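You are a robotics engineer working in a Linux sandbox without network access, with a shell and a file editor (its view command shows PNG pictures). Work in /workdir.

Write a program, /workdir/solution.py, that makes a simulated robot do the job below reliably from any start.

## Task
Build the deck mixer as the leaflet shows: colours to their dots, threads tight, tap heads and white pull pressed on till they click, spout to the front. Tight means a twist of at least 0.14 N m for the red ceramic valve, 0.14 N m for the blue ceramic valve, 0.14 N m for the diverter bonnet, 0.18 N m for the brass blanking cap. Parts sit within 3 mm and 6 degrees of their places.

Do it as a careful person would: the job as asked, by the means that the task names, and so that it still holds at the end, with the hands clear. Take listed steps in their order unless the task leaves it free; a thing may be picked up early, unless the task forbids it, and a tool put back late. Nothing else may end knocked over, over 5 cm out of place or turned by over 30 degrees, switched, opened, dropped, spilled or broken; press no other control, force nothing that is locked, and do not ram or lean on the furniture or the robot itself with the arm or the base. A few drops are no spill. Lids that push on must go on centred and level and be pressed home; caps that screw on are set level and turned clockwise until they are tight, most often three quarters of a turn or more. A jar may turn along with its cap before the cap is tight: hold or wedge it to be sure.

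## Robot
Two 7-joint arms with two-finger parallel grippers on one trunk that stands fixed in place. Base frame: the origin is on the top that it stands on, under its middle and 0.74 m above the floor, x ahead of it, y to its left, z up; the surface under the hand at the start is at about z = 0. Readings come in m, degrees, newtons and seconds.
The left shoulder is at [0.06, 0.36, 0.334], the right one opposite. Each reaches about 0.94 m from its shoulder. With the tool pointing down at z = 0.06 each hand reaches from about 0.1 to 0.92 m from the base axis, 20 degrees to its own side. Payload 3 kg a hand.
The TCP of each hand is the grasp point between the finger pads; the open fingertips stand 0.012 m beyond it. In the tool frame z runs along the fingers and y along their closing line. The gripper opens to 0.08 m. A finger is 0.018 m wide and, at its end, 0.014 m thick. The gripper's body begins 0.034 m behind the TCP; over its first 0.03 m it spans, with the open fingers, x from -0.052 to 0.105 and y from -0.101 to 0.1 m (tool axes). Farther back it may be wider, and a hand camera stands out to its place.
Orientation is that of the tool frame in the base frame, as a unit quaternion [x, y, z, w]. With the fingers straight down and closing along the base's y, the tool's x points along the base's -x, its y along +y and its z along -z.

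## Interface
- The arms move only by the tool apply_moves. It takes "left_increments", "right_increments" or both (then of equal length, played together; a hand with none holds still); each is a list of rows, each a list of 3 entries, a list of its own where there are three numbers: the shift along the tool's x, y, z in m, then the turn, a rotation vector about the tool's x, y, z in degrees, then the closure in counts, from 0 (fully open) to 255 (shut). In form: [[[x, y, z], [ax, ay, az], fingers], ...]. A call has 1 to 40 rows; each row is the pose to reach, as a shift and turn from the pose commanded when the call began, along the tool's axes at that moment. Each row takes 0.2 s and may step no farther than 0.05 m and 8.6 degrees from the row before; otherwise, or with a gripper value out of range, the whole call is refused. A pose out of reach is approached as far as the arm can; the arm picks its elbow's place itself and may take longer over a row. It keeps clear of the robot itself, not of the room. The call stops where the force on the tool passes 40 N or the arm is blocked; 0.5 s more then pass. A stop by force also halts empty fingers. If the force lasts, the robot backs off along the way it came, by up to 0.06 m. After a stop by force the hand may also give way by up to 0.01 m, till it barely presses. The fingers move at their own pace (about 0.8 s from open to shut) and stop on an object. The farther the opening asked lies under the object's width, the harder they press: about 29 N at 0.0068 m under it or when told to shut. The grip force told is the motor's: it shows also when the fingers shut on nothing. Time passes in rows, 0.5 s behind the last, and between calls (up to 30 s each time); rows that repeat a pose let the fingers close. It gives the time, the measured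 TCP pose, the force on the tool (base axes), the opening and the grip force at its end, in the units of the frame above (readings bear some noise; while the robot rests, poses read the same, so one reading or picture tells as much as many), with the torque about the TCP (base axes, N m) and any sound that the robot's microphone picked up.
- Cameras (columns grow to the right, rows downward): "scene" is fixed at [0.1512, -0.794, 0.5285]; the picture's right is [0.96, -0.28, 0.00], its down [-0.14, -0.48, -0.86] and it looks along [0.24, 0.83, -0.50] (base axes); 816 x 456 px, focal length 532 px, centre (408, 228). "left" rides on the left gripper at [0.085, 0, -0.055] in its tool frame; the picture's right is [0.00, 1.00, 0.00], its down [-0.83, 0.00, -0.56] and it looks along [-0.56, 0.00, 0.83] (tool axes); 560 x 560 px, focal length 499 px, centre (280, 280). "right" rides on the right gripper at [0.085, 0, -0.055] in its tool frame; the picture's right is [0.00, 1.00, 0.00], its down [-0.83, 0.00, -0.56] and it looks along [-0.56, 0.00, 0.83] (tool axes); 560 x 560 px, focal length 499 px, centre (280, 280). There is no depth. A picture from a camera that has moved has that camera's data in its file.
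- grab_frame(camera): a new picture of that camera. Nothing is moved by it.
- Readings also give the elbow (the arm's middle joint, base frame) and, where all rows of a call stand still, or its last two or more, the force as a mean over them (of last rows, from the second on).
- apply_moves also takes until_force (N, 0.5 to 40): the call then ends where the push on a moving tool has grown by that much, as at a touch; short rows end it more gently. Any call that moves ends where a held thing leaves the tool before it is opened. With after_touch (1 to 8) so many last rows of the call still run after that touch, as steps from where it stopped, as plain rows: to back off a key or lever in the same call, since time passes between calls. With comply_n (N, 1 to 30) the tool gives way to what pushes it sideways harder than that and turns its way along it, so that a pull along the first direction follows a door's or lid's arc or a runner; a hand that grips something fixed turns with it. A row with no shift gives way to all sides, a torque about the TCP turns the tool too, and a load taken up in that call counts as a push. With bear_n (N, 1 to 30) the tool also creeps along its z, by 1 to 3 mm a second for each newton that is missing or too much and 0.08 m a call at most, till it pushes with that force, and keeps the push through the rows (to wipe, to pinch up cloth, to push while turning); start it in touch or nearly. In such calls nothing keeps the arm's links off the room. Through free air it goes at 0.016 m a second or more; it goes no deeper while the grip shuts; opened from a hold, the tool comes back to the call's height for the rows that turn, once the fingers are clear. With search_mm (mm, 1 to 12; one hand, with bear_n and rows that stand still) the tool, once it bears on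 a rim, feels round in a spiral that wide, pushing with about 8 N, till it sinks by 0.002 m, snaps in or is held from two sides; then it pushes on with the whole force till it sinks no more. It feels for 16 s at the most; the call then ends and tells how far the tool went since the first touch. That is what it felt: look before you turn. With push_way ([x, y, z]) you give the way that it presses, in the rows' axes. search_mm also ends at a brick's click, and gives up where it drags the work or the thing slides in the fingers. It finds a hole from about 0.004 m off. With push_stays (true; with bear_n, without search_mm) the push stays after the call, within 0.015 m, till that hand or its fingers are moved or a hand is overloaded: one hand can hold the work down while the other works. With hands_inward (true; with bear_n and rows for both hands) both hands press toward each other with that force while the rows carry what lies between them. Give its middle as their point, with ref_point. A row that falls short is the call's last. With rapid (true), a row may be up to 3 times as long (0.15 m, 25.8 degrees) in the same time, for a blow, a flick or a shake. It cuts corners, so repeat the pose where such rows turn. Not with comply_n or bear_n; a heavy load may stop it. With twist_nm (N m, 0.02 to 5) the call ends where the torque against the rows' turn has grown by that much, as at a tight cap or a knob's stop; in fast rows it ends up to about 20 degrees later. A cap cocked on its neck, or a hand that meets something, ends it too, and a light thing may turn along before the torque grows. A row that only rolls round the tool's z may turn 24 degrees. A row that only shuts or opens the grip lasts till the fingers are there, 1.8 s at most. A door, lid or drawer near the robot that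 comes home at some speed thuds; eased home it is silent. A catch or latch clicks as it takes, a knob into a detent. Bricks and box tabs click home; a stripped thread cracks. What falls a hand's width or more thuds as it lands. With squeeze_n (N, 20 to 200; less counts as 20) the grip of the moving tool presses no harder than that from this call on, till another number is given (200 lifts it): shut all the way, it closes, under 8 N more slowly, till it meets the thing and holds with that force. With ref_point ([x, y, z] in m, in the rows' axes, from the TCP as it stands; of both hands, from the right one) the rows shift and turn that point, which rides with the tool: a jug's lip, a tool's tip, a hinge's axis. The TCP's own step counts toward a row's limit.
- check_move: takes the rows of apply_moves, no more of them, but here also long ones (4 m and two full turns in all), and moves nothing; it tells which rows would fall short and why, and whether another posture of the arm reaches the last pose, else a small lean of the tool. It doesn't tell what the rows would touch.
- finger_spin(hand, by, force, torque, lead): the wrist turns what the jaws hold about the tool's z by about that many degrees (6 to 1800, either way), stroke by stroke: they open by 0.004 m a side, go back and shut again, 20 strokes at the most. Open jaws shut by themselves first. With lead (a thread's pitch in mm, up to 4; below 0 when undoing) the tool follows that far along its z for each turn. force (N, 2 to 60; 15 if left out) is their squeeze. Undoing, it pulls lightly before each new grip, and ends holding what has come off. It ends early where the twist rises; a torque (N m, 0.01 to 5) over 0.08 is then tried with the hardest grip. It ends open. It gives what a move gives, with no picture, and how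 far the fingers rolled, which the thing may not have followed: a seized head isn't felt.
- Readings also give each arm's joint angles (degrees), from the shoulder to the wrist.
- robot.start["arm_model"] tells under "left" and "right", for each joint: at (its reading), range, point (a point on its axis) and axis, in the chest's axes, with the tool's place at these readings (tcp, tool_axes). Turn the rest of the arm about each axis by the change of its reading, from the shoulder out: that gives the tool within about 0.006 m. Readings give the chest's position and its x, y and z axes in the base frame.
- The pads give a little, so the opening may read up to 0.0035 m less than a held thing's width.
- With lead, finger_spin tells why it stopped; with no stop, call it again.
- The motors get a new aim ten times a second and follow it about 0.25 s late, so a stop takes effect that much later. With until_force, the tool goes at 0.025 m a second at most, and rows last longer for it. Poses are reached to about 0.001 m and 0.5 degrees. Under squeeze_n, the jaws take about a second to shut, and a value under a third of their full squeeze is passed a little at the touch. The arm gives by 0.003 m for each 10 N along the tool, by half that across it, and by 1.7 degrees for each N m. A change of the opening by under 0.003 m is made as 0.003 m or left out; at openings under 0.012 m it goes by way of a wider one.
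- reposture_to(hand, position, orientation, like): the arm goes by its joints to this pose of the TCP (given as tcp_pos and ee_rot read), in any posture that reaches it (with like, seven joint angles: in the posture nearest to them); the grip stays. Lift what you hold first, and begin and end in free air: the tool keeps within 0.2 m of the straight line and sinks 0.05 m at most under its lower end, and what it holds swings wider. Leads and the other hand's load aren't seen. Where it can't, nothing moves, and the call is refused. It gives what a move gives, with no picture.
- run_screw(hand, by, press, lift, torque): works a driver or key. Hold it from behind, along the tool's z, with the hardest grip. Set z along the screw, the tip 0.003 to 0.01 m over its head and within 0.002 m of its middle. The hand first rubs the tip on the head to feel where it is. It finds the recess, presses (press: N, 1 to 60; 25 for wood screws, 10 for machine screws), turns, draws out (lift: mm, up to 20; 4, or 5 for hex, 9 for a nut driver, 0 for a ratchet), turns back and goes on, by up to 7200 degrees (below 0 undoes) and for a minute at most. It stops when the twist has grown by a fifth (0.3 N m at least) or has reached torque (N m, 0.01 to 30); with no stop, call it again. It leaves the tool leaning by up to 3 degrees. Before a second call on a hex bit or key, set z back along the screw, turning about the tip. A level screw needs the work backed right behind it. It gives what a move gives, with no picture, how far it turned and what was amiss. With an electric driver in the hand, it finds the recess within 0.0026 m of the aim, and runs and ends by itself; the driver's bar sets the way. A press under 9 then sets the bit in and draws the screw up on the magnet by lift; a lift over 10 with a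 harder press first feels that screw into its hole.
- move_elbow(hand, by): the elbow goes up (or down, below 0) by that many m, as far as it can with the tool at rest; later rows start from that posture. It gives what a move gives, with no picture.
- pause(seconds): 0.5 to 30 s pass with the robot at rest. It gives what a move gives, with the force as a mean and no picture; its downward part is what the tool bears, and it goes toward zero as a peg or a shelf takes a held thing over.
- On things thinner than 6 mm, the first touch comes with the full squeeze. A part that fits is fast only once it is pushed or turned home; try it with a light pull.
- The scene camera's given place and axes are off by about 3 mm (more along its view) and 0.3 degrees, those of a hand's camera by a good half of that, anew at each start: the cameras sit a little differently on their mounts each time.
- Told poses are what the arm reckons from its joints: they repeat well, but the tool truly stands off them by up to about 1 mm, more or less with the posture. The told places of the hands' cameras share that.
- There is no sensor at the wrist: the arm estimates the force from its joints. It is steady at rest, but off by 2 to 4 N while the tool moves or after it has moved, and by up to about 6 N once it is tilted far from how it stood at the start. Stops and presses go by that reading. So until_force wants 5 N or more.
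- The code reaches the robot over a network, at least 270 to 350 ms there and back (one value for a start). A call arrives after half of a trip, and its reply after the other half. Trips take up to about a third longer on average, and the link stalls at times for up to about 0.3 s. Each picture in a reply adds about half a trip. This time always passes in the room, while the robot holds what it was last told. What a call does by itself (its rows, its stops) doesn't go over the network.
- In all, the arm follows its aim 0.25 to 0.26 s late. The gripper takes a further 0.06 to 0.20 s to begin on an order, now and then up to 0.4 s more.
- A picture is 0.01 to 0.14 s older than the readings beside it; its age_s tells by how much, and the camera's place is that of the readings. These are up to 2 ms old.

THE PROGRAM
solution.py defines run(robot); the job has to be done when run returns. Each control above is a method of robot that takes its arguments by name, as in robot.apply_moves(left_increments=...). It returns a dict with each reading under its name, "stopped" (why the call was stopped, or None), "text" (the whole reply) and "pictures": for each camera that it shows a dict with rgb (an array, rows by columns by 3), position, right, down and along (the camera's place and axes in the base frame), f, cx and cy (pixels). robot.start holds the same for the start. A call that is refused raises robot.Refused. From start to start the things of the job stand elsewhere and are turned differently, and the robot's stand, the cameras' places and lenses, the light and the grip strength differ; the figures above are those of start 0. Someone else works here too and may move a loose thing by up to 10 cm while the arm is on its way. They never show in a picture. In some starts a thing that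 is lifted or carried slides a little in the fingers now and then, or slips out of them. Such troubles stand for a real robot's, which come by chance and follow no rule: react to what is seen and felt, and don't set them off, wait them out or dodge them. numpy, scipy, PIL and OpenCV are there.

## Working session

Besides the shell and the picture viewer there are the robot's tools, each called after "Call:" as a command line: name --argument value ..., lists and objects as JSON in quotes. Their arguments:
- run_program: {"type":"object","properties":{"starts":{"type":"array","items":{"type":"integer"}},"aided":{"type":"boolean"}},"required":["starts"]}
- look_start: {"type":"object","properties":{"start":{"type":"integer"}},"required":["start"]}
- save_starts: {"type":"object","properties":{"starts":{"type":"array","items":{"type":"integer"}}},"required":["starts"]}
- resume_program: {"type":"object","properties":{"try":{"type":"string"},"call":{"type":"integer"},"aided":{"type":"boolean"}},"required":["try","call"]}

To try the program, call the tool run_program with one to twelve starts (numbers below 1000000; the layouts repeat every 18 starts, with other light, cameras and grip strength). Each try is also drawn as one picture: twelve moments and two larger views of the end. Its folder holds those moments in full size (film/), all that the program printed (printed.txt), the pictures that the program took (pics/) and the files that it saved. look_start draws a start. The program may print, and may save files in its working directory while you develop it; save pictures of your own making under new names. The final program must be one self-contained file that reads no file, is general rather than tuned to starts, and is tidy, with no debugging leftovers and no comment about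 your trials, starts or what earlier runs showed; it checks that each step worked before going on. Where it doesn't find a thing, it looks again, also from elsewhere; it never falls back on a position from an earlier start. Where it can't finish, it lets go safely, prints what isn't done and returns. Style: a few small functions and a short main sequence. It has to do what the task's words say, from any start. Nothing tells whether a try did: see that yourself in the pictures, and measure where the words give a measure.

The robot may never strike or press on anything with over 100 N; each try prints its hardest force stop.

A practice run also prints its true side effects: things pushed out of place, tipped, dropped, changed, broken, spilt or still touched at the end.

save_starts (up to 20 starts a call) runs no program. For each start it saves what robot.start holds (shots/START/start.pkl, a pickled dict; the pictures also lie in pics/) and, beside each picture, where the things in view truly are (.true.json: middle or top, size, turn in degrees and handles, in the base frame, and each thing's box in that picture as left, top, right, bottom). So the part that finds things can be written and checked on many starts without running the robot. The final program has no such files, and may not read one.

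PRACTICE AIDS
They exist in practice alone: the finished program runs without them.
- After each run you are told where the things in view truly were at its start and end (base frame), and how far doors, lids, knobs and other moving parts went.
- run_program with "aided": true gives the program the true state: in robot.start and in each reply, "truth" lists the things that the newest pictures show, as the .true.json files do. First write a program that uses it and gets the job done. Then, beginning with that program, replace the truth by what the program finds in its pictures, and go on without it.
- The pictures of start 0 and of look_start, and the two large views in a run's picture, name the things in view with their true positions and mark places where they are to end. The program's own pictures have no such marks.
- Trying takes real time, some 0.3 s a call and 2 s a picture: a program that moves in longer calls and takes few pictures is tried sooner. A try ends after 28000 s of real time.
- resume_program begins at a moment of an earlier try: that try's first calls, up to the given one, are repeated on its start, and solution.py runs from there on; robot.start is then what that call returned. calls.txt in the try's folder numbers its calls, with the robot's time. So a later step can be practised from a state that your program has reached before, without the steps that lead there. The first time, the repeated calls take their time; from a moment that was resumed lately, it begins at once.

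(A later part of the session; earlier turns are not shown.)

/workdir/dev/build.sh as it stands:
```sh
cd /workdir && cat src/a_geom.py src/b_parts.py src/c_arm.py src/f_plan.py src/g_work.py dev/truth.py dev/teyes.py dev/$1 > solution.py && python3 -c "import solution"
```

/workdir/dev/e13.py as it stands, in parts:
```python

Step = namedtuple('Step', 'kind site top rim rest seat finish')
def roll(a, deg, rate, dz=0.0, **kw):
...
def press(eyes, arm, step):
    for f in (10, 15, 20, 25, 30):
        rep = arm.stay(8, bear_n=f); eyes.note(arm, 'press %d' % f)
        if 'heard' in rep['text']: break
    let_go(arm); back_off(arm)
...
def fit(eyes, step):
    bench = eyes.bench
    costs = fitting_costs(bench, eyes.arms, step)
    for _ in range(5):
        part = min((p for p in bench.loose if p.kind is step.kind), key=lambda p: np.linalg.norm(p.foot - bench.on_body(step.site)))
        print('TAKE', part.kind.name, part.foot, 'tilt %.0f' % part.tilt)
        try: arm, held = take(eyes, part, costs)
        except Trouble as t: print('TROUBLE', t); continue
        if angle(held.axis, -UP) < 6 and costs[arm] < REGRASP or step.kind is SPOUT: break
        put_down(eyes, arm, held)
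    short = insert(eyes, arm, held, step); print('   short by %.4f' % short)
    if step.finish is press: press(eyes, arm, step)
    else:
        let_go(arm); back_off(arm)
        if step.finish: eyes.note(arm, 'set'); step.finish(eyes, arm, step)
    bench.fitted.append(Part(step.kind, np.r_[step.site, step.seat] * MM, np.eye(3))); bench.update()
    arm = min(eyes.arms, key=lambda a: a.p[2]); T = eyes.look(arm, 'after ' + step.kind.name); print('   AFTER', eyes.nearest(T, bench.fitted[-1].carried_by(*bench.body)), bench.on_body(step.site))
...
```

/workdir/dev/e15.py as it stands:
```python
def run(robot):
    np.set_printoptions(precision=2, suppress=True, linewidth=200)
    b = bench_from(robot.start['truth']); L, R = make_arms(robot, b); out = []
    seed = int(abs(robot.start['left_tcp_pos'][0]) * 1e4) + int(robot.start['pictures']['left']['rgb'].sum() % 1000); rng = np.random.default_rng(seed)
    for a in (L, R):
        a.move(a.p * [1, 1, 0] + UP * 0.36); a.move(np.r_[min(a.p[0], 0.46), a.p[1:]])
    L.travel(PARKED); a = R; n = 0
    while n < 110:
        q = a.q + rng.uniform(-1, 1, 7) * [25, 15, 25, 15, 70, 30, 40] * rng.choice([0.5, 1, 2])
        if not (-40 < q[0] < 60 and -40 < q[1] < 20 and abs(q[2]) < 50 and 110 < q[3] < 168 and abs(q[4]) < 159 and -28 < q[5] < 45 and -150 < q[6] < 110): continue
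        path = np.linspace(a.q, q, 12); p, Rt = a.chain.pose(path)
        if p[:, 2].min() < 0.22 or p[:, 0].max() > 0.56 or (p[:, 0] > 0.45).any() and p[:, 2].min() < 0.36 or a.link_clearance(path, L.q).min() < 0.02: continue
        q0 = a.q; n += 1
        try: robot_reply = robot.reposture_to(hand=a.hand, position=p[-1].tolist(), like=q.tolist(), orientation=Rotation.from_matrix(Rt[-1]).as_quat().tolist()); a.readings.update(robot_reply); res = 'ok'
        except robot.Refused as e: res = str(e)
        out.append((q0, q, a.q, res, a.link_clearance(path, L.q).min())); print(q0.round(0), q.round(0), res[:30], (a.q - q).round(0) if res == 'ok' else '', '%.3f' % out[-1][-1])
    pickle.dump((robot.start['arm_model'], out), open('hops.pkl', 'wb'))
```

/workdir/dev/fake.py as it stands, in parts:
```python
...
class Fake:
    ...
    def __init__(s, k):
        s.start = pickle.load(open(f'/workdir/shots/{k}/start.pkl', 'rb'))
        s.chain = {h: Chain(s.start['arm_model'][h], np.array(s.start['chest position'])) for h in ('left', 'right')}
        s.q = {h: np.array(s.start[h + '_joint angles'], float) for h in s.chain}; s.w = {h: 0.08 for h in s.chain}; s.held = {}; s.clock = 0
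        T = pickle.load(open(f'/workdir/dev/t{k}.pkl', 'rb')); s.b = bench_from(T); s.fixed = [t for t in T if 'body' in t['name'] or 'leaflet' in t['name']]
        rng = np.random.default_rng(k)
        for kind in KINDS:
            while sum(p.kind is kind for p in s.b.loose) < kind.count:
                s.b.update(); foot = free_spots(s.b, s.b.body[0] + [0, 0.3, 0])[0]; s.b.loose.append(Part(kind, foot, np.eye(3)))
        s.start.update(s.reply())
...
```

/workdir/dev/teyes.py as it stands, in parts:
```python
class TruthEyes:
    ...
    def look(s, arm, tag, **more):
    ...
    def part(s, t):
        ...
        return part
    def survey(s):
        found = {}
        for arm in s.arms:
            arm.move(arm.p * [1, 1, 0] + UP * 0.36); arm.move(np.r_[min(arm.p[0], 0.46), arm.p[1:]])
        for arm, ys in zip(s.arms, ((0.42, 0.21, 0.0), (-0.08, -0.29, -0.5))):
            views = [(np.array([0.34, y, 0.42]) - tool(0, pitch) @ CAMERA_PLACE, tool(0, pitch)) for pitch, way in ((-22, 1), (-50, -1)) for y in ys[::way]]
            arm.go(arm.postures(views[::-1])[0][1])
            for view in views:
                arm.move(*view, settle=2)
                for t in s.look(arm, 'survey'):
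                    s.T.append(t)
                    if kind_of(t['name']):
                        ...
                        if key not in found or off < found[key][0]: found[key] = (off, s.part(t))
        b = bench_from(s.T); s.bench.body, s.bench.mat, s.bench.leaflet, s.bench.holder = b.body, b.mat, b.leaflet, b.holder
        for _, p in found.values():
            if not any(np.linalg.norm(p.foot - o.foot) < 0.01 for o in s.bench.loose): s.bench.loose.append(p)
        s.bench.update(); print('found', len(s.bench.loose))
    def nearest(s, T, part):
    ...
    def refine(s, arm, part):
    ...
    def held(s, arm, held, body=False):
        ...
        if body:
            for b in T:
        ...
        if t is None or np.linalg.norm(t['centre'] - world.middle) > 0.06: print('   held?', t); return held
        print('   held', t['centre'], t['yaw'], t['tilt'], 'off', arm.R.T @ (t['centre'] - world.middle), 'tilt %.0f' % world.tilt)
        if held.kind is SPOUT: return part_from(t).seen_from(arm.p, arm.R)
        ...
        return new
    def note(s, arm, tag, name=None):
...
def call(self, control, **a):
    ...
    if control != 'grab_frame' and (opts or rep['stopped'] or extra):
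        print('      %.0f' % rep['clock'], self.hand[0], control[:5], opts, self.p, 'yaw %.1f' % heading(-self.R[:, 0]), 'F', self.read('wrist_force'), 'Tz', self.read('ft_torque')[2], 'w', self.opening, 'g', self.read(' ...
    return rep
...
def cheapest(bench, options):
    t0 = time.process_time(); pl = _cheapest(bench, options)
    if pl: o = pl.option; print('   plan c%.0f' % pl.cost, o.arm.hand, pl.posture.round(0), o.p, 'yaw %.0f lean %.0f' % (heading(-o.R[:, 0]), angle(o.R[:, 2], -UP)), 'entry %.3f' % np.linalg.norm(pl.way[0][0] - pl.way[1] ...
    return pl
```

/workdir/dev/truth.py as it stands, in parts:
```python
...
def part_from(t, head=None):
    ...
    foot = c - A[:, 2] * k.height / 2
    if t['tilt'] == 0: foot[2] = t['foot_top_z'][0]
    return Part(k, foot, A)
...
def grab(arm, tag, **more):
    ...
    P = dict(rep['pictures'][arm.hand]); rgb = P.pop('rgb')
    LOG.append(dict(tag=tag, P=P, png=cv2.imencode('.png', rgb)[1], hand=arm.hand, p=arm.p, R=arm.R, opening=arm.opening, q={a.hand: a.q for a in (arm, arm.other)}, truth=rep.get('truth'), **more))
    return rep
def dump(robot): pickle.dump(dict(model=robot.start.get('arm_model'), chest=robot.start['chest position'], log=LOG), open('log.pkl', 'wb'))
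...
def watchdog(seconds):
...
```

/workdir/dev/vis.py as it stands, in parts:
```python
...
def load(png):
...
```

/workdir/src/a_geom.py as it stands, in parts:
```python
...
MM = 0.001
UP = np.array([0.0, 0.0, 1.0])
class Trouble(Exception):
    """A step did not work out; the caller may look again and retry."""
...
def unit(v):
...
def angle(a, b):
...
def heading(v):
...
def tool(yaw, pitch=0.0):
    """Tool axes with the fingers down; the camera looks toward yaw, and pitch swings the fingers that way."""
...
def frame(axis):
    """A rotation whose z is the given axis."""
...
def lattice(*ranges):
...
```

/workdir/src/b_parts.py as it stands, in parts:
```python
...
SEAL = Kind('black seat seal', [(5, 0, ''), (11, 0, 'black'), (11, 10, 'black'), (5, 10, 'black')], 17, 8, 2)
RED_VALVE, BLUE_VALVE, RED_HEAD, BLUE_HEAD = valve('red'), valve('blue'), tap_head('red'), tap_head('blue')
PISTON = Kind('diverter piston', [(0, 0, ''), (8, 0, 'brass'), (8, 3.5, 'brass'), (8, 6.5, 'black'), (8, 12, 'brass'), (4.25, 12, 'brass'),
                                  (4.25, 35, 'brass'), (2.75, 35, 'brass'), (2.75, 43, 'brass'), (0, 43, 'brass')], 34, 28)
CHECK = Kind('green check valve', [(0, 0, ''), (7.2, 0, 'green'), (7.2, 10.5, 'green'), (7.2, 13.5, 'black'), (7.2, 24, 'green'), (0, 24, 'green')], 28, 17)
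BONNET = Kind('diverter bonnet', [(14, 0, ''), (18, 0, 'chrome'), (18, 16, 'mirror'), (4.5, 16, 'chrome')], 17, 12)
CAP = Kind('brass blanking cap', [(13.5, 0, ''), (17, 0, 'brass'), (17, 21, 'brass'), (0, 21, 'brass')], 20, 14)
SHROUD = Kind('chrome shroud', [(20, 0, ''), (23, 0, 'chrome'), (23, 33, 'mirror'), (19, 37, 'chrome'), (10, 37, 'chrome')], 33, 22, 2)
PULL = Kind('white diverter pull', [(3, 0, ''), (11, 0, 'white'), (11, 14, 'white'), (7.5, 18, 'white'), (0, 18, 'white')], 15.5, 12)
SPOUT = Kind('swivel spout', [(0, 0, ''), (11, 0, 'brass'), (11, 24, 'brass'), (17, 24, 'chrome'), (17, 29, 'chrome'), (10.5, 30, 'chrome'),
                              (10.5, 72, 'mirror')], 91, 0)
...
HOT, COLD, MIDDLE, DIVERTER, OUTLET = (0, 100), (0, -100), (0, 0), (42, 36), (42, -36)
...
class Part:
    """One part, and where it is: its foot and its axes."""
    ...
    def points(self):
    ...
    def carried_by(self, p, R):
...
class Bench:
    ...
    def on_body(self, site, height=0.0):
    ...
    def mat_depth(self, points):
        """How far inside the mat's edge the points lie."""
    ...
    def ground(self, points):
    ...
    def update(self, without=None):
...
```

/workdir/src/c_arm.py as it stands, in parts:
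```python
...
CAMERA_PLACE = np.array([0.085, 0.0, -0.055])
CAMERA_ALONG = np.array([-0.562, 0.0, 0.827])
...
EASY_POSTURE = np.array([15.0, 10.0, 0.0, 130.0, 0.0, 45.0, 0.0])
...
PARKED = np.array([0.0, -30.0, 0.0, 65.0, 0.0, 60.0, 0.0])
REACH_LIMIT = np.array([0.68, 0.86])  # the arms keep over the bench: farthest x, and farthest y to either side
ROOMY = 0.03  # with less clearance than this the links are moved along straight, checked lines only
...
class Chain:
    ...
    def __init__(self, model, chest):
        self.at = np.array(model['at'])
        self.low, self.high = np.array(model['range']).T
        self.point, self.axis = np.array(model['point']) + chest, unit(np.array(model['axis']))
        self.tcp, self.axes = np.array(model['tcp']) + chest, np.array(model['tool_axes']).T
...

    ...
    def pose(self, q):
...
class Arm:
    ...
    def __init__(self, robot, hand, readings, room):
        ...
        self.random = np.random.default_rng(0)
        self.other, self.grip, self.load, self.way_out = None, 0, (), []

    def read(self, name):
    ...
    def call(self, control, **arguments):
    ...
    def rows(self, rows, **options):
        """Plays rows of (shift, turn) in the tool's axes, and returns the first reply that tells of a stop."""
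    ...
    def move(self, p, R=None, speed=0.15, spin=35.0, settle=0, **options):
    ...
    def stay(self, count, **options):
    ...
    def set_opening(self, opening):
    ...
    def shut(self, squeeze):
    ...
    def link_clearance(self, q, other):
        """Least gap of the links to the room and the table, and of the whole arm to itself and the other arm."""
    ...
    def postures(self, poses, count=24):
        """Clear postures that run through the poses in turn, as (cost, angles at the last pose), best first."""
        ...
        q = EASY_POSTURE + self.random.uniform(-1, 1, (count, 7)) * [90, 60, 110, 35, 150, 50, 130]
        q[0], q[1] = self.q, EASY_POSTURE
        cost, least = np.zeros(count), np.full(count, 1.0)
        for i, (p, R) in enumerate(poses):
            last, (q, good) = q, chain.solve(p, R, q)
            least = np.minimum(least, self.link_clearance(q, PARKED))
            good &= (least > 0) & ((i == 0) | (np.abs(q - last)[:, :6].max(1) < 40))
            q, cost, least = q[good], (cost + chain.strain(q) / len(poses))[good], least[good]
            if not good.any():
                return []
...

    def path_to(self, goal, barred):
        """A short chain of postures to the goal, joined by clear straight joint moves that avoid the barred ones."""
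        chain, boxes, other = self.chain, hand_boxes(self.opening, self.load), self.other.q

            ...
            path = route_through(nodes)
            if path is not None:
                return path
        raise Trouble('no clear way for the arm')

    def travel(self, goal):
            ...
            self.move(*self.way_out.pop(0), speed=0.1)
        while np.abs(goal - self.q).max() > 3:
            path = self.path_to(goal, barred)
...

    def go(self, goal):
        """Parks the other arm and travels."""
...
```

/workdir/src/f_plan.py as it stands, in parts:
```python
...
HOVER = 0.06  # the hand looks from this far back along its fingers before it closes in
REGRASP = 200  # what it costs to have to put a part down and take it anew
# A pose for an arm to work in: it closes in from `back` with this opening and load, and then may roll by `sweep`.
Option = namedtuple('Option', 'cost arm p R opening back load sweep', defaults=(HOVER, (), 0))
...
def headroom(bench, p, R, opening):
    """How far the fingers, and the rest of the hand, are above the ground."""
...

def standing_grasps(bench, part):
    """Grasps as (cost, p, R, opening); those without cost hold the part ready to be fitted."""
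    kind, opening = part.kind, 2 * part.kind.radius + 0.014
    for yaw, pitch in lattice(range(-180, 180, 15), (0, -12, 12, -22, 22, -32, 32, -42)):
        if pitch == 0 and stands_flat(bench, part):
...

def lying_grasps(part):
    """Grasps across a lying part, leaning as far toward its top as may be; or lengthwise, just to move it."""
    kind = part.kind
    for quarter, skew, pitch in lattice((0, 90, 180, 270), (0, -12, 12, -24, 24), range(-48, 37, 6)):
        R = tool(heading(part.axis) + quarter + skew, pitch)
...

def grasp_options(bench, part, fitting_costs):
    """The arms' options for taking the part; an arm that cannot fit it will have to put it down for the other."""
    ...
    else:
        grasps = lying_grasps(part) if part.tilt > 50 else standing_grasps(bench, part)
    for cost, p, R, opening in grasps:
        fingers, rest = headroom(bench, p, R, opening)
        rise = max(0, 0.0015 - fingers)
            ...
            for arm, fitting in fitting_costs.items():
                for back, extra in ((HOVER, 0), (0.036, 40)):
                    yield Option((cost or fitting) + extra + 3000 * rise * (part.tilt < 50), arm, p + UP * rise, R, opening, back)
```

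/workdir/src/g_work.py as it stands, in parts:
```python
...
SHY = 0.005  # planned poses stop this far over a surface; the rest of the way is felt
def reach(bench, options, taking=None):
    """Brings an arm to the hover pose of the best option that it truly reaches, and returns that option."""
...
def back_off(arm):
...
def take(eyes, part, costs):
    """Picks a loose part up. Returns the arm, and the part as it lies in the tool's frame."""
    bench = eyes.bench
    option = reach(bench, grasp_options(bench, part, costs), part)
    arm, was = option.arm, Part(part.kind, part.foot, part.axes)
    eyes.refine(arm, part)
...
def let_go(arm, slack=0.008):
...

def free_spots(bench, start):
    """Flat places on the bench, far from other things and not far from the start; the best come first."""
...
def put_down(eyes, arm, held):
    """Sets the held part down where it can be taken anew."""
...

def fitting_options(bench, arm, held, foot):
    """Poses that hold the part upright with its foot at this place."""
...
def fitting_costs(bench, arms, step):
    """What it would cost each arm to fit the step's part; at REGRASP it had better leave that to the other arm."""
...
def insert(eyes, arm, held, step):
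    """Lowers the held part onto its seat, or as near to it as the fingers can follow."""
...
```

```bash
cd /workdir; cat dev/o9.py dev/o10.py; python3 -c "
import pickle
s=pickle.load(open('shots/0/start.pkl','rb'));print(s['arm_model']['left']['range'], s['arm_model']['right']['range'])"; cat dev/lst.py; ls runs/022_start10 | head; nproc; free -g
```

```text
for f in ('src/a_geom.py','src/b_parts.py','src/c_arm.py','src/f_plan.py','dev/truth.py'): exec(open(f).read())
np.set_printoptions(precision=3, suppress=True, linewidth=200)
import sys
_init=Chain.__init__
def init(s,*a):
    _init(s,*a); s.low[5]=0; s.low[4]=-125; s.high[4]=125
Chain.__init__=init
for k in range(int(sys.argv[1]),18,2):
    class Rb: pass
    rb=Rb(); rb.start=pickle.load(open(f'shots/{k}/start.pkl','rb'))
    b=bench_from(pickle.load(open(f'dev/t{k}.pkl','rb'))); L,R=make_arms(rb,b)
    for part in sorted(b.loose,key=lambda p:KINDS.index(p.kind)):
        t0=time.process_time(); b.loose.remove(part); b.update()
        if min(np.hypot(part.foot[0]-.06,abs(part.foot[1])-.36),9)>0.27: continue
        pl=cheapest(b,grasp_options(b,part,{L:1,R:1}))
        if pl is None: print(k,part.kind.name,part.foot,'NONE'); continue
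        o=pl.option
        if pl.cost>100: print(k,part.kind.name[:8],part.foot[:2],'T%.0f'%part.tilt,'c%.0f'%pl.cost,o.arm.hand[0],pl.posture.round(0),'yaw %.0f lean %.0f'%(heading(-o.R[:,0]),angle(o.R[:,2],-UP)),o.back,'%.0fs'%(time.process_time()-t0))
for f in ('src/a_geom.py','src/b_parts.py','src/c_arm.py','src/f_plan.py','dev/truth.py'): exec(open(f).read())
np.set_printoptions(precision=3, suppress=True, linewidth=200)
k=4
class Rb: pass
rb=Rb(); rb.start=pickle.load(open(f'shots/{k}/start.pkl','rb'))
b=bench_from(pickle.load(open(f'dev/t{k}.pkl','rb'))); L,R=make_arms(rb,b)
b.loose=[p for p in b.loose if p.kind in (BLUE_HEAD,SPOUT,PULL)]; part=[p for p in b.loose if p.kind is BLUE_HEAD][0]; b.update(without=part)
print([(p.kind.name,p.foot) for p in b.loose])
rng=np.random.default_rng(0); res=[]
for a in ((L,),(R,))[int(sys.argv[1])]:
  for yaw in range(-180,180,10):
    for pitch in range(-45,40,5):
        Rt=tool(yaw,pitch); p=part.foot+UP*0.024
        g=hand_clearance([p-Rt[:,2]*s for s in (0,0.012,0.024,0.036)],[Rt]*4,hand_boxes(0.054),near(b,p)).min()
        if g<0.001 or headroom(b,p,Rt,0.054)[1]<0.003: continue
        seeds=EASY_POSTURE+rng.uniform(-1,1,(40,7))*[90,70,130,45,150,60,130]
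        q,ok=a.chain.solve(p,Rt,seeds); q=q[ok]
        if not len(q): continue
        c=a.link_clearance(q,PARKED); i=c.argmax(); res.append((c[i],g,a.hand,yaw,pitch,q[i].round(0)))
for r in sorted(res,key=lambda r:-r[0])[:22]: print('%.3f %.3f'%r[:2],*r[2:])
[[-164.0, 164.0], [-99.0, 99.0], [-164.0, 164.0], [6.0, 174.0], [-164.0, 164.0], [-33.0, 179.0], [-209.0, 119.0]] [[-164.0, 164.0], [-99.0, 99.0], [-164.0, 164.0], [6.0, 174.0], [-164.0, 164.0], [-33.0, 179.0], [-209.0, 119.0]]
import json,sys
for i in range(18):
    d={}
    for c in ['scene','left','right']:
        for t in json.load(open(f'shots/{i}/pics/000_{c}.true.json'))['things']:
            k=(t['name'],tuple(t.get('centre',t.get('top',[0,0,0]))))
            if k not in d: d[k]=t
    print('---',i,len(d))
    o=[]
    for k,t in sorted(d.items()):
        if 'yaw' not in t: o.append(str(t)); continue
        o.append(f"{t['name'].replace('ceramic ','').replace('diverter ','').replace('chrome ','').replace('black seat ','').replace('brass blanking ','').replace('green ','').replace('mixer ','').replace('swivel ','')} {int(t['centre'][0]*1000)},{int(t['centre'][1]*1000)},{int(t['centre'][2]*1000)} y{int(t['yaw'])}"+(f" T{t['tilt']}" if t['tilt'] else ''))
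    print('; '.join(o))
calls.txt
film
film.png
log.pkl
pics
printed.txt
solution.py
2
               total        used        free      shared  buff/cache   available
Mem:               3           0           3           0           0           3
Swap:              0           0           0
```

View /workdir/start0/pics/000_scene.png

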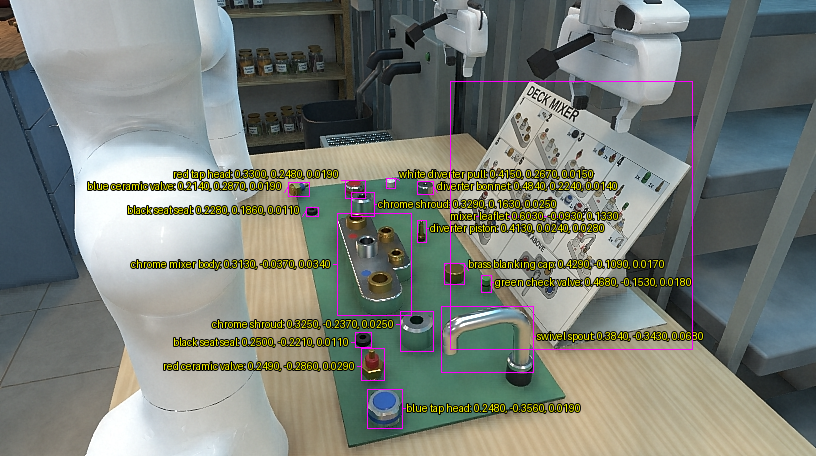

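```bash
cd /workdir; ls runs/022_start10/pics | head -8; ls runs/022_start10/pics | wc -l; head -c 600 runs/022_start10/calls.txt; python3 - <<'E'
import re
p='src/c_arm.py'; s=open(p).read()
s=s.replace("""        self.low, self.high = np.array(model['range']).T
""","""        self.low, self.high = np.clip(np.array(model['range']).T, *UNFLIPPED)
""")
s=s.replace("""REACH_LIMIT =""","""UNFLIPPED = [-360, -360, -360, -360, -132, -6, -360], [360, 360, 360, 360, 132, 360, 360]  # the wrist never folds over
REACH_LIMIT =""")
s=s.replace("""        self.other, self.grip, self.load, self.way_out = None, 0, (), []
""","""        self.other, self.grip, self.load, self.way_out, self.seeds = None, 0, (), [], []
""")
s=s.replace("""        q[0], q[1] = self.q, EASY_POSTURE
""","""        q[:2 + len(self.seeds)] = [self.q, EASY_POSTURE] + self.seeds
""")
s=s.replace("""            least = np.minimum(least, self.link_clearance(q, PARKED))
""","""            least = np.minimum(least, self.link_clearance(q, PARKED))
            if i == 0 and good.any():
                self.seeds = [q[good][least[good].argmax()]] + self.seeds[:5]
""")
old=s[s.index("        while np.abs(goal - self.q).max() > 3:"):s.index("    def go(self, goal):")]
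new='''        for attempt in range(8):
            if np.abs(goal - self.q).max() < 3:
                return
            path = self.path_to(goal, barred)
            if path is None:
                continue
            longest = 55 / (1 + len(barred) / 4)
            for q in [q for a, b in zip(path, path[1:])
                      for q in np.linspace(a, b, int(np.abs(b - a)[:6].max() / longest) + 2)[1:]]:
                p, R = self.chain.pose(q)
                try:
                    reply = self.call('reposture_to', hand=self.hand, position=p[0].tolist(), like=q.tolist(),
                                      orientation=Rotation.from_matrix(R[0]).as_quat().tolist())
                except Trouble:
                    barred += [q, (q + self.q) / 2]
                    break
                if reply['stopped']:
                    raise Trouble(reply['stopped'])
            else:
                return
        raise Trouble('no clear way for the arm')

'''
s=s.replace(old,new)
s=s.replace("""            if path is not None:
                return path
        raise Trouble('no clear way for the arm')
""","""            if path is not None:
                return path
""")
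s=s.replace('''that avoid the barred ones."""''','''that avoid the barred ones; or None."""''')
s=s.replace("for attempt in range(8):","for _ in range(8):")
open(p,'w').write(s)
p='src/f_plan.py'; s=open(p).read()
s=s.replace('''def standing_grasps(bench, part):''','''def standing_grasps(bench, part, fine):''')
s=s.replace('''    kind, opening = part.kind, 2 * part.kind.radius + 0.014
    for yaw, pitch in lattice(range(-180, 180, 15), (0, -12, 12, -22, 22, -32, 32, -42)):''','''    kind, opening = part.kind, 2 * part.kind.radius + (0.012 if fine else 0.014)
    pitches = range(-45, 40, 5) if fine else (0, -12, 12, -22, 22, -32, 32, -42)
    for yaw, pitch in lattice(range(-180, 180, 5 if fine else 15), pitches):''')
s=s.replace("def lying_grasps(part):","def lying_grasps(part, fine):")
s=s.replace("lattice((0, 90, 180, 270), (0, -12, 12, -24, 24), range(-48, 37, 6))","lattice((0, 90, 180, 270), range(-36, 37, 6) if fine else range(-24, 25, 12), range(-48, 37, 6))")
s=s.replace("def grasp_options(bench, part, fitting_costs):","def grasp_options(bench, part, fitting_costs, fine):")
s=s.replace("lying_grasps(part) if part.tilt > 50 else standing_grasps(bench, part)","lying_grasps(part, fine) if part.tilt > 50 else standing_grasps(bench, part, fine)")
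open(p,'w').write(s)
p='src/g_work.py'; s=open(p).read()
s=s.replace("""    option = reach(bench, grasp_options(bench, part, costs), part)
""","""    try:
        option = reach(bench, grasp_options(bench, part, costs, False), part)
    except Trouble:
        option = reach(bench, grasp_options(bench, part, costs, True), part)
""")
open(p,'w').write(s)
E
sed -n '/def route_through/,/ends = np/p' src/c_arm.py
```

```text
000_left.json
000_left.png
000_right.json
000_right.png
000_scene.json
000_scene.png
011_left.json
011_left.png
302
1 1.3 s apply_moves
2 3.5 s apply_moves
3 4.7 s apply_moves
4 5.8 s apply_moves
5 8.0 s reposture_to
6 10.1 s reposture_to
7 11.7 s reposture_to
8 13.1 s apply_moves
9 13.4 s grab_frame
10 16.2 s apply_moves
11 16.5 s grab_frame
12 19.3 s apply_moves
13 19.6 s grab_frame
14 21.8 s apply_moves
15 22.1 s grab_frame
16 25.1 s apply_moves
17 25.4 s grab_frame
18 28.4 s apply_moves
19 28.7 s grab_frame
20 30.9 s reposture_to
21 33.6 s reposture_to
22 36.2 s reposture_to
23 38.1 s reposture_to
24 40.3 s apply_moves
25 40.6 s grab_frame
26 43.3 s apply_moves
27 43.6 s grab_frame
28 46.6 s apply_moves        def route_through(nodes):
            nodes = np.r_[ends, nodes[clearance(nodes) > 0.0199]]
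            cost, known = np.linalg.norm((nodes[:, None] - nodes) * JOINT_WEIGHT, axis=2) + 15, set()
            for _ in range(500):
                before, route = dijkstra(cost, indices=1, return_predecessors=True)[1], [0]
                while route[-1] > 1 or len(route) == 1:
                    route.append(before[route[-1]])
                if route[-1] != 1:
                    break
                for i, j in zip(route, route[1:]):
                    if (i, j) not in known and not clear(nodes[i], nodes[j]):
                        cost[i, j] = cost[j, i] = 0
                        break
                    known.add((i, j))
                else:
                    return nodes[route]

        ends = np.array([self.q, goal])
```

```bash
cd /workdir; df -h . | tail -1; python3 - <<'E'
p='dev/truth.py'; s=open(p).read()
s=s.replace("png=cv2.imencode('.png', rgb)[1], ","")
open(p,'w').write(s)
E
cat > dev/e16.py <<'E'

Step = namedtuple('Step', 'kind site top rim rest seat finish')
def roll(a, deg, rate, dz=0.0, **kw):
    n = int(np.ceil(abs(deg) / rate)); y0 = heading(a.R[:, 0])
    rep = a.rows([(np.array([0, 0, dz * k / n]), np.array([0, 0, deg * k / n])) for k in range(1, n + 1)], **kw)
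    return rep, (y0 - heading(a.R[:, 0]) + 90) % 360 - 90
def screw(eyes, arm, step):
    bench = eyes.bench; kind = step.kind
    p = bench.on_body(step.site, step.seat) + UP * kind.grip
    o = reach(bench, [Option(abs(yaw - sweep / 2) / 10 + 170 - sweep, arm, p + UP * 0.003, tool(yaw), kind.width + 0.006, HOVER, (), sweep) for sweep in (170, 100, 50) for yaw in range(-180, 180, 8) for arm in eyes.arms]); arm = o.arm; sweep = o.sweep
    eyes.look(arm, 'set ' + kind.name)
    z = (step.rest - step.seat) * MM
    arm.move(p + UP * 0.03, o.R); arm.move(p + UP * z, o.R, speed=0.025, until_force=10)
    def state(tag):
        T = eyes.look(arm, 'screw'); t = [t for t in T if t['name'] == kind.name]; b = [t for t in T if 'body' in t['name']]
        print('   STATE', tag, [(t['foot_top_z'], t['yaw']) for t in t], [(t['centre'], t['yaw']) for t in b])
    def release():
        t0 = arm.read('ft_torque')[2]; arm.set_opening(kind.width + 0.006); arm.stay(3); return t0 - arm.read('ft_torque')[2]
    total = 0
    for k in range(2000 // sweep):
        arm.shut(60)
        rep, d = roll(arm, sweep, 12, dz=min(z, 0.0015 * sweep / 360), twist_nm=0.3); t = release(); total += d; z = max(0, z - 0.0015 * d / 360)
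        print('   STROKE %s turn %.0f total %.0f torque %.2f' % (kind.name, d, total, t), bool(rep['stopped']))
        n = int(abs(d) / 22) + 1
        arm.rows([(arm.R.T @ (p + UP * z - arm.p) * i / n, np.array([0, 0, -d * i / n])) for i in range(1, n + 1)] * 1)
        arm.move(p + UP * z, o.R)
        if abs(t) > 0.12: break
    state('end')
    hard = (eyes.mode + (kind in (RED_VALVE, CAP))) % 2
    for k in range(7 if hard else 2):
        arm.shut(60); rep, d = roll(arm, 6 + 4 * k, 3); t = release(); state('mini %s %.1f torque %.2f' % (kind.name, d, t)); arm.move(p + UP * z, o.R)
        if 'crack' in rep['text']: break
    back_off(arm)
def press(eyes, arm, step):
    for f in (8, 14, 20, 26):
        rep = arm.stay(8, bear_n=f)
        if step.kind in (PULL, SPOUT): eyes.note(arm, 'press %d' % f)
        if 'heard' in rep['text']: break
    let_go(arm); back_off(arm)
STEPS = [Step(SEAL, HOT, 52, 52, 36, 36, None), Step(SEAL, COLD, 52, 52, 36, 36, None), Step(RED_VALVE, HOT, 52, 52, 51, 46, screw), Step(BLUE_VALVE, COLD, 52, 52, 51, 46, screw),
    Step(PISTON, DIVERTER, 54, 54, 36, 36, None), Step(CHECK, OUTLET, 54, 54, 36, 36, None), Step(BONNET, DIVERTER, 79, 0, 48, 44, screw), Step(CAP, OUTLET, 60, 0, 47.5, 43, screw),
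    Step(SHROUD, HOT, 91, 0, 36, 36, None), Step(SHROUD, COLD, 91, 0, 36, 36, None), Step(RED_HEAD, HOT, 91, 0, 83, 78, press), Step(BLUE_HEAD, COLD, 91, 0, 83, 78, press), Step(PULL, DIVERTER, 79, 0, 64, 64, press),
    Step(SPOUT, MIDDLE, 61, 0, 37, 37, press)]
def fit(eyes, step):
    bench = eyes.bench
    costs = fitting_costs(bench, eyes.arms, step)
    for _ in range(5):
        part = min((p for p in bench.loose if p.kind is step.kind), key=lambda p: np.linalg.norm(p.foot - bench.on_body(step.site)))
        print('TAKE', part.kind.name, part.foot, 'tilt %.0f' % part.tilt)
        try: arm, held = take(eyes, part, costs)
        except Trouble as t:
            print('TROUBLE', t)
            if 'lost' in str(t): eyes.resurvey()
            continue
        if angle(held.axis, -UP) < 6 and costs[arm] < REGRASP or step.kind is SPOUT: break
        put_down(eyes, arm, held)
    else: raise Trouble('not taken')
    short = insert(eyes, arm, held, step); print('   short by %.4f' % short)
    if step.finish is press: press(eyes, arm, step)
    else:
        let_go(arm); back_off(arm)
        if step.finish: eyes.note(arm, 'set'); step.finish(eyes, arm, step)
    bench.fitted.append(Part(step.kind, np.r_[step.site, step.seat] * MM, np.eye(3))); bench.update()
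    arm = min(eyes.arms, key=lambda a: a.p[2]); T = eyes.look(arm, 'after ' + step.kind.name); print('   AFTER', eyes.nearest(T, bench.fitted[-1].carried_by(*bench.body)), bench.on_body(step.site))
def views(eyes, tag):
    b = eyes.bench
    for arm, y in zip(eyes.arms, (60, -60)):
        vs = [(b.on_body((15, y), 40) - R @ (CAMERA_PLACE + 0.27 * CAMERA_ALONG), R) for R in (tool(0, -25), tool(0, 5))]
        ps = arm.postures(vs[::-1])
        if ps:
            arm.go(ps[0][1])
            for v in vs: arm.move(*v, settle=2); eyes.look(arm, tag)
def run(robot):
    try: watchdog(5400)
    except Exception as e: print('no watchdog', e)
    t0 = time.time()
    eyes = TruthEyes(robot, 0); note = eyes.note; eyes.note = lambda arm, tag: note(arm, tag) if tag != 'in' else None
    eyes.mode = int(abs(robot.start['left_tcp_pos'][0]) * 10000) % 2
    try:
        eyes.survey(); views(eyes, 'body')
        for step in STEPS:
            try: fit(eyes, step)
            except Trouble as t:
                print('STEP FAILED', step.kind.name, t)
                for arm in eyes.arms:
                    if arm.load: let_go(arm, 0.03)
            print('TIME %.0f cpu %.0f' % (time.time() - t0, time.process_time()))
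        views(eyes, 'final')
    finally: dump(robot)
E
python3 - <<'E'
p='dev/teyes.py'; s=open(p).read()
s=s.replace("""    def survey(s):
        found = {}
        for arm in s.arms:
            arm.move(arm.p * [1, 1, 0] + UP * 0.36); arm.move(np.r_[min(arm.p[0], 0.46), arm.p[1:]])
""","""    def resurvey(s):
        s.survey(True)
    def survey(s, again=False):
        found = {}; s.T = []
        for arm in s.arms if not again else ():
            arm.move(arm.p * [1, 1, 0] + UP * 0.36); arm.move(np.r_[min(arm.p[0], 0.46), arm.p[1:]])
""")
s=s.replace("""        for _, p in found.values():
            if not any(np.linalg.norm(p.foot - o.foot) < 0.01 for o in s.bench.loose): s.bench.loose.append(p)""","""        s.bench.loose = []
        for _, p in found.values():
            if p.foot[2] < 0.03 and not any(np.linalg.norm(p.foot - o.foot) < 0.01 for o in s.bench.loose): s.bench.loose.append(p)""")
open(p,'w').write(s)
E
sh dev/build.sh e16.py && (timeout 560 python3 dev/fake.py 4 0 1 2 3 5 6 7 8 > /tmp/f1.txt 2>&1 & timeout 560 python3 dev/fake.py 12 17 9 10 11 13 14 15 16 > /tmp/f2.txt 2>&1; wait); grep -h -E "===|!!!|TROUBLE|FAILED|Error" /tmp/f1.txt /tmp/f2.txt
```

```text
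/dev/vda        252G  2.0G   80G   3% /
=== layout 4
STEP FAILED red ceramic valve not taken
STEP FAILED blue ceramic valve not taken
=== done 4 clock 1369 cpu 120
=== layout 0
=== done 0 clock 1445 cpu 37
=== layout 1
=== done 1 clock 1532 cpu 50
=== layout 2
STEP FAILED blue tap head not taken
=== done 2 clock 1583 cpu 57
=== layout 3
STEP FAILED blue ceramic valve not taken
=== done 3 clock 1525 cpu 67
=== layout 5
STEP FAILED red ceramic valve not taken
=== done 5 clock 1392 cpu 47
=== layout 6
=== done 6 clock 1491 cpu 57
=== layout 7
STEP FAILED red ceramic valve not taken
STEP FAILED blue ceramic valve not taken
=== done 7 clock 1318 cpu 62
=== layout 8
=== done 8 clock 1469 cpu 49
=== layout 12
=== done 12 clock 1579 cpu 123
=== layout 17
STEP FAILED blue ceramic valve not taken
STEP FAILED green check valve not taken
=== done 17 clock 1523 cpu 60
=== layout 9
STEP FAILED red ceramic valve not taken
=== done 9 clock 1439 cpu 63
=== layout 10
=== done 10 clock 1518 cpu 59
=== layout 11
STEP FAILED red ceramic valve not taken
=== done 11 clock 1453 cpu 59
=== layout 13
=== done 13 clock 1598 cpu 70
=== layout 14
=== done 14 clock 1461 cpu 53
=== layout 15
STEP FAILED blue ceramic valve not taken
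```

```bash
cd /workdir; grep -E "TAKE|plan|refine|held|FAILED|=== " /tmp/f1.txt | awk '/layout 3/,/done 3/' | awk '/TAKE blue ceramic/{f=1} f{print} /FAILED/{exit}' | cut -c1-170; grep -E "TAKE|plan|refine|held|FAILED|=== " /tmp/f1.txt | awk '/layout 2/,/done 2/' | awk '/TAKE blue tap/{f=1} f{print} /FAILED/{exit}' | cut -c1-170; tail -3 /tmp/f2.txt
```

```text
TAKE blue ceramic valve [0.2627 0.1151 0.019 ] tilt 90
   plan c479 right [ 68.  19.  -3. 137.   2.  23.  53.] [0.267 0.093 0.019] yaw 11 lean 0 entry 0.000 0.9s
   refine [0.267, 0.093, 0.019] 11.000000000079012 90 moved [0. 0. 0.]
   held [0.267, 0.093, 0.079] 11.00045416369008 90 off [ 0. -0. -0.] tilt 90
   plan c307 right [ 68.  12.  -5. 148.   3.  20.   0.] [0.265  0.03   0.0255] yaw 60 lean 0 entry 0.000 1.3s
   held [0.265, 0.03, 0.0855] 60.000442855684014 90 off [-0. -0. -0.] tilt 90
   refine [0.265, 0.03, 0.0205] 60.0002840113583 90 moved [0.    0.    0.003]
TAKE blue ceramic valve [0.2455 0.0412 0.0205] tilt 90
   plan c387 left [ 44.  17.   9. 139.   9.  47.  16.] [0.2637 0.0307 0.0217] yaw -30 lean 24 entry 0.000 0.3s
   refine [0.265, 0.03, 0.0205] 60.0002840113583 90 moved [0. 0. 0.]
   held [0.2861, 0.0178, 0.0753] 60.00062906017544 90 off [ 0.0001 -0.      0.    ] tilt 90
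   plan c310 left [ 62.  18.   1. 135. -15.  49. -16.] [0.28   0.0165 0.0267] yaw -90 lean 24 entry 0.000 0.2s
   held [0.28, -0.0094, 0.0803] 0.00030818371966745417 90 off [-0.  0.  0.] tilt 90
   refine [0.28, 0.015, 0.0205] 0.0003258421064913364 90 moved [ 0.    -0.     0.003]
TAKE blue ceramic valve [0.28   0.0375 0.0205] tilt 90
   plan c385 left [ 61.  19.   1. 135. -15.  49. -16.] [0.28   0.0165 0.0217] yaw -90 lean 24 entry 0.000 0.2s
   refine [0.28, 0.015, 0.0205] 0.0003258421064913364 90 moved [0. 0. 0.]
   held [0.28, -0.0094, 0.0753] 0.00022947466064238142 90 off [ 0. -0. -0.] tilt 90
   plan c307 left [ 61.  18.   1. 135. -15.  49. -16.] [0.28   0.0165 0.0267] yaw -90 lean 24 entry 0.000 0.1s
   held [0.28, -0.0094, 0.0803] -0.0002513612656684927 90 off [-0.  0. -0.] tilt 90
   refine [0.28, 0.015, 0.0205] -6.27230813705637e-05 90 moved [0.    0.    0.003]
TAKE blue ceramic valve [0.28   0.0375 0.0205] tilt 90
   plan c385 left [ 61.  19.   1. 135. -15.  49. -16.] [0.28   0.0165 0.0217] yaw -90 lean 24 entry 0.000 0.2s
   refine [0.28, 0.015, 0.0205] -6.27230813705637e-05 90 moved [0. 0. 0.]
   held [0.28, -0.0095, 0.0753] -0.0001564100880955266 90 off [-0.0001 -0.     -0.    ] tilt 90
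   plan c307 left [ 61.  18.   1. 135. -15.  49. -16.] [0.28   0.0166 0.0267] yaw -90 lean 24 entry 0.000 0.1s
   held [0.28, -0.0093, 0.0803] -0.00022291643909966297 90 off [0.0001 0.     0.    ] tilt 90
   refine [0.28, 0.015, 0.0205] -6.0108307550876816e-05 90 moved [ 0.     -0.0001  0.003 ]
TAKE blue ceramic valve [0.28   0.0375 0.0205] tilt 90
   plan c385 left [ 61.  19.   1. 135. -15.  49. -16.] [0.28   0.0165 0.0217] yaw -90 lean 24 entry 0.000 0.2s
   refine [0.28, 0.015, 0.0205] -6.0108307550876816e-05 90 moved [0. 0. 0.]
   held [0.2801, -0.0094, 0.0753] -0.00015108930244878138 90 off [ 0.      0.0001 -0.    ] tilt 90
   plan c307 left [ 61.  18.   1. 135. -15.  50. -16.] [0.28   0.0165 0.0267] yaw -90 lean 24 entry 0.000 0.1s
   held [0.28, -0.0094, 0.0803] -0.00025329637242066383 90 off [-0.  0. -0.] tilt 90
   refine [0.2801, 0.015, 0.0205] -5.7586389615948974e-05 90 moved [0.0001 0.     0.003 ]
STEP FAILED blue ceramic valve not taken
TAKE blue tap head [0.235 0.3   0.   ] tilt 0
   plan c258 right [ 45.  45.  28. 100.   4.  37. -88.] [0.235 0.3   0.022] yaw 150 lean 22 entry 0.000 7.7s
   refine [0.235, 0.3, 0.013] 90.0 0 moved [0. 0. 0.]
   held [0.2545, 0.2888, 0.0686] 48.30215700745488 0 off [ 0. -0.  0.] tilt 0
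   plan c27 right [  51.   39.   18.  100.    1.   60. -144.] [0.2497 0.1948 0.0334] yaw -150 lean 21 entry 0.000 0.8s
   held [0.2684, 0.2056, 0.0804] -59.95334764698703 1 off [-0. -0. -0.] tilt 1
   refine [0.25, 0.195, 0.019] 90.0 0 moved [0.     0.     0.0026]
TAKE blue tap head [0.25  0.195 0.006] tilt 0
   plan c210 right [ 71.  28.  -0. 119.   0.  33. -19.] [0.25  0.195 0.028] yaw 90 lean 0 entry 0.000 2.0s
   refine [0.25, 0.195, 0.019] 90.0 0 moved [0. 0. 0.]
   held [0.25, 0.195, 0.079] -15.744960481219408 0 off [ 0.  0. -0.] tilt 0
   plan c3 right [ 71.  28.  -0. 119.   0.  33. -19.] [0.25  0.195 0.033] yaw 90 lean 0 entry 0.000 0.2s
   held [0.25, 0.195, 0.084] -16.624934815792997 0 off [-0. -0. -0.] tilt 0
   refine [0.25, 0.195, 0.019] 90.0 0 moved [ 0.    -0.     0.003]
TAKE blue tap head [0.25  0.195 0.006] tilt 0
   plan c207 right [ 71.  28.   0. 119.  -0.  33.  56.] [0.25  0.195 0.028] yaw 15 lean 0 entry 0.000 1.8s
   refine [0.25, 0.195, 0.019] 90.0 0 moved [0. 0. 0.]
   held [0.25, 0.1951, 0.079] -16.634149226969214 0 off [-0.      0.0001 -0.    ] tilt 0
   plan c6 right [ 71.  28.   0. 119.  -0.  33.  71.] [0.25  0.195 0.033] yaw -0 lean 0 entry 0.000 0.2s
   held [0.25, 0.195, 0.084] -21.580800649076764 0 off [-0.  0.  0.] tilt 0
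   refine [0.25, 0.1951, 0.019] 90.0 0 moved [-0.      0.0001  0.003 ]
TAKE blue tap head [0.25   0.1951 0.006 ] tilt 0
   plan c209 right [ 71.  28.   0. 119.  -0.  33.  86.] [0.25   0.1951 0.028 ] yaw -15 lean 0 entry 0.000 1.8s
   refine [0.25, 0.1951, 0.019] 90.0 0 moved [0. 0. 0.]
   held [0.25, 0.1951, 0.079] -18.19246779781014 0 off [ 0. -0. -0.] tilt 0
   plan c8 right [ 68.  28.   3. 119.  -3.  33.  73.] [0.25  0.195 0.033] yaw -0 lean 0 entry 0.000 0.1s
   held [0.25, 0.195, 0.084] -11.818043578847693 0 off [-0.  0.  0.] tilt 0
   refine [0.25, 0.195, 0.019] 90.0 0 moved [-0.     0.     0.003]
TAKE blue tap head [0.25  0.195 0.006] tilt 0
   plan c209 right [ 70.  28.   1. 119.  -1.  33.  86.] [0.25  0.195 0.028] yaw -15 lean 0 entry 0.000 1.7s
   refine [0.25, 0.195, 0.019] 90.0 0 moved [0. 0. 0.]
   held [0.25, 0.195, 0.079] -18.550104567870164 0 off [ 0. -0. -0.] tilt 0
   plan c8 right [ 68.  28.   4. 119.  -3.  33.  73.] [0.25  0.195 0.033] yaw -0 lean 0 entry 0.000 0.2s
   held [0.25, 0.195, 0.084] -11.696208278128296 0 off [-0.  0.  0.] tilt 0
   refine [0.25, 0.195, 0.019] 90.0 0 moved [-0.     0.     0.003]
STEP FAILED blue tap head not taken
   STROKE brass blanking cap turn 100 total 1600 torque 0.00 True
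      1001 l apply {'squeeze_n': 60} [ 0.3285 -0.14    0.063 ] yaw 12.0 F [0. 0. 0.] Tz 0.0 w 0.034 g 0.0  
      1004 l apply {'twist_nm': 0.3} [ 0.3285 -0.14    0.063 ]
```

```bash
cd /workdir; python3 - <<'E'
p='src/f_plan.py'; s=open(p).read()
s=s.replace("REGRASP = 200","REGRASP = 300")
old=s[s.index("def lying_grasps"):s.index("def grasp_options")]
new='''def lying_grasps(part, fine):
    """Grasps across a lying part, leaning so far toward its top that it can be stood up; or others, just to move it."""
    kind = part.kind
    skews = range(-36, 37, 6) if fine else range(-24, 25, 12)
    for quarter, skew, pitch in lattice((0, 90, 180, 270), skews, range(-48, 37, 6)):
        R = tool(heading(part.axis) + quarter + skew, pitch)
        slack = 0.014 + 0.02 * np.sin(np.radians(abs(skew)))
        askew = angle(R[:, 2], -part.axis) - (40 if quarter == 0 else 48)  # what no lean of the hand makes up for
        if quarter % 180 == 0 and askew < 16 and skew == 0:
            yield REGRASP + 6 * max(askew, 0), part.foot + part.axis * kind.side_grip, R, 2 * kind.radius + slack
        elif pitch % 12 == 0 and quarter % 180 == 0:
            yield 2 * REGRASP + 3 * abs(skew) + abs(pitch), part.foot + part.axis * kind.side_grip, R, 2 * kind.radius + slack
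        elif pitch % 12 == 0:
            yield 2 * REGRASP + 3 * abs(skew) + abs(pitch) + 60, part.middle, R, kind.height + slack + 0.004


'''
s=s.replace(old,new)
s=s.replace('''def grasp_options(bench, part, fitting_costs, fine):
    """The arms' options for taking the part; an arm that cannot fit it will have to put it down for the other."""''','''def grasp_options(bench, part, fitting_costs, fine=False, limit=np.inf):
    """The arms' options for taking the part; an arm that cannot fit it will have to put it down for the other."""''')
s=s.replace('''    for cost, p, R, opening in grasps:
        fingers''','''    for cost, p, R, opening in (grasp for grasp in grasps if grasp[0] < limit):
        fingers''')
s=s.replace('''                for back, extra in ((HOVER, 0), (0.036, 40)):''','''                for back, extra in ((HOVER, 0), (0.036, 40)) if fitting < limit else ():''')
open(p,'w').write(s)
p='src/g_work.py'; s=open(p).read()
old=s[s.index("def free_spots"):s.index("def fitting_options")]
new='''def free_spots(bench):
    """Flat places on the bench, far from other things and handy for both arms; the best come first."""
    spots = lattice(np.arange(0.2, 0.5, 0.015), np.arange(-0.36, 0.361, 0.015), [0.0])
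    room = np.minimum(cKDTree(bench.points[:, :2]).query(spots[:, :2])[0], np.abs(bench.mat_depth(spots)) + 0.02)
    spots[:, 2] = bench.ground(spots)
    chosen = []
    for i in np.argsort(0.05 * np.linalg.norm(spots - [0.36, 0, 0], axis=1) - np.minimum(room, 0.075)):
        if room[i] > 0.038 and all(np.linalg.norm(spots[i] - other) > 0.06 for other in chosen):
            chosen.append(spots[i])
    return chosen[:10]


def next_grasp_cost(bench, part, costs):
    """What it would cost to take the part so that it is a step nearer to being fitted."""
    plan = cheapest(bench, grasp_options(bench, part, costs, limit=REGRASP * (1 + (part.tilt > 50))))
    return plan.cost if plan else 4 * REGRASP


def resting_options(bench, arm, held, costs, level):
    """Poses that set the held part down on a free spot, upright or level, where it can well be taken anew."""
    tilts = {pitch: abs(held.carried_by(0, tool(0, pitch)).tilt - 90 * level) for pitch in range(-60, 46, 3)}
    pitches = [pitch for pitch, tilt in tilts.items() if tilt < (25 if level else 20)]
    opening, ahead = arm.opening + 0.012, {}
    for spot in free_spots(bench):
        for yaw, pitch in lattice(range(-180, 180, 30), pitches):
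            R = tool(yaw, pitch)
            part = held.carried_by(0, R)
            p = spot - (part.middle if level else part.foot) * [1, 1, 0] - UP * part.points[:, 2].min()
            if min(headroom(bench, p, R, opening) - np.array([0.001, 0.004])) > 0:
                key = (*spot, yaw * level)
                if key not in ahead:
                    axis = unit(part.axis * [1, 1, 0]) if level else UP
                    foot = spot + level * (UP * held.kind.radius - axis * held.kind.height / 2)
                    ahead[key] = next_grasp_cost(bench, Part(held.kind, foot, frame(axis)), costs)
                yield Option(8 * tilts[pitch] + ahead[key], arm, p + UP * SHY, R, opening, HOVER, arm.load)


def put_down(eyes, arm, held, costs):
    """Sets the held part down where it can be taken anew: upright if the hand can lean that far."""
    try:
        option = reach(eyes.bench, resting_options(eyes.bench, arm, held, costs, False))
    except Trouble:
        option = reach(eyes.bench, resting_options(eyes.bench, arm, held, costs, True))
    held = eyes.held(arm, held)
    arm.move(option.p + UP * 0.003, option.R, speed=0.05)
    arm.move(option.p - UP * 0.008, option.R, speed=0.008, until_force=6)
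    part = held.carried_by(arm.p, arm.R)
    let_go(arm, 0.012)
    back_off(arm)
    eyes.bench.loose.append(part)
    eyes.refine(arm, part)


'''
s=s.replace(old,new)
s=s.replace("grasp_options(bench, part, costs, False)","grasp_options(bench, part, costs)").replace("grasp_options(bench, part, costs, True)","grasp_options(bench, part, costs, fine=True)")
open(p,'w').write(s)
p='dev/e16.py'; s=open(p).read()
s=s.replace("put_down(eyes, arm, held)","put_down(eyes, arm, held, costs)")
open(p,'w').write(s)
p='dev/fake.py'; s=open(p).read()
s=s.replace("free_spots(s.b, s.b.body[0] + [0, 0.3, 0])[0]","max(free_spots(s.b), key=lambda x: abs(x[1] - s.b.body[0][1]))")
open(p,'w').write(s)
p='dev/teyes.py'; s=open(p).read()
s=s.replace("    if pl: o = pl.option;","    if pl and sys._getframe(1).f_code.co_name == 'reach': o = pl.option;")
open(p,'w').write(s)
E
cat > dev/dry.sh <<'E'
cd /workdir; export OMP_NUM_THREADS=1 OPENBLAS_NUM_THREADS=1
timeout 560 python3 -u dev/fake.py $1 > /tmp/f1.txt 2>&1 &
timeout 560 python3 -u dev/fake.py $2 > /tmp/f2.txt 2>&1; wait
grep -h -E "=== done|!!!|TROUBLE|FAILED|Error" /tmp/f1.txt /tmp/f2.txt
E
sh dev/build.sh e16.py && sh dev/dry.sh "4 2 3 5 15" "7 17 9 11 16"; grep -h -c TAKE /tmp/f1.txt /tmp/f2.txt
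```

```text
=== done 4 clock 1631 cpu 159
=== done 2 clock 1482 cpu 63
=== done 3 clock 1659 cpu 125
=== done 5 clock 1517 cpu 59
=== done 15 clock 1548 cpu 82
=== done 7 clock 1580 cpu 100
=== done 17 clock 1694 cpu 113
=== done 9 clock 1584 cpu 102
=== done 11 clock 1553 cpu 86
=== done 16 clock 1592 cpu 103
90
94
```

```bash
cd /workdir; sed -i 's/watchdog(5400)/watchdog(4200)/' dev/e16.py; sh dev/build.sh e16.py
```

```text
(no output)
```

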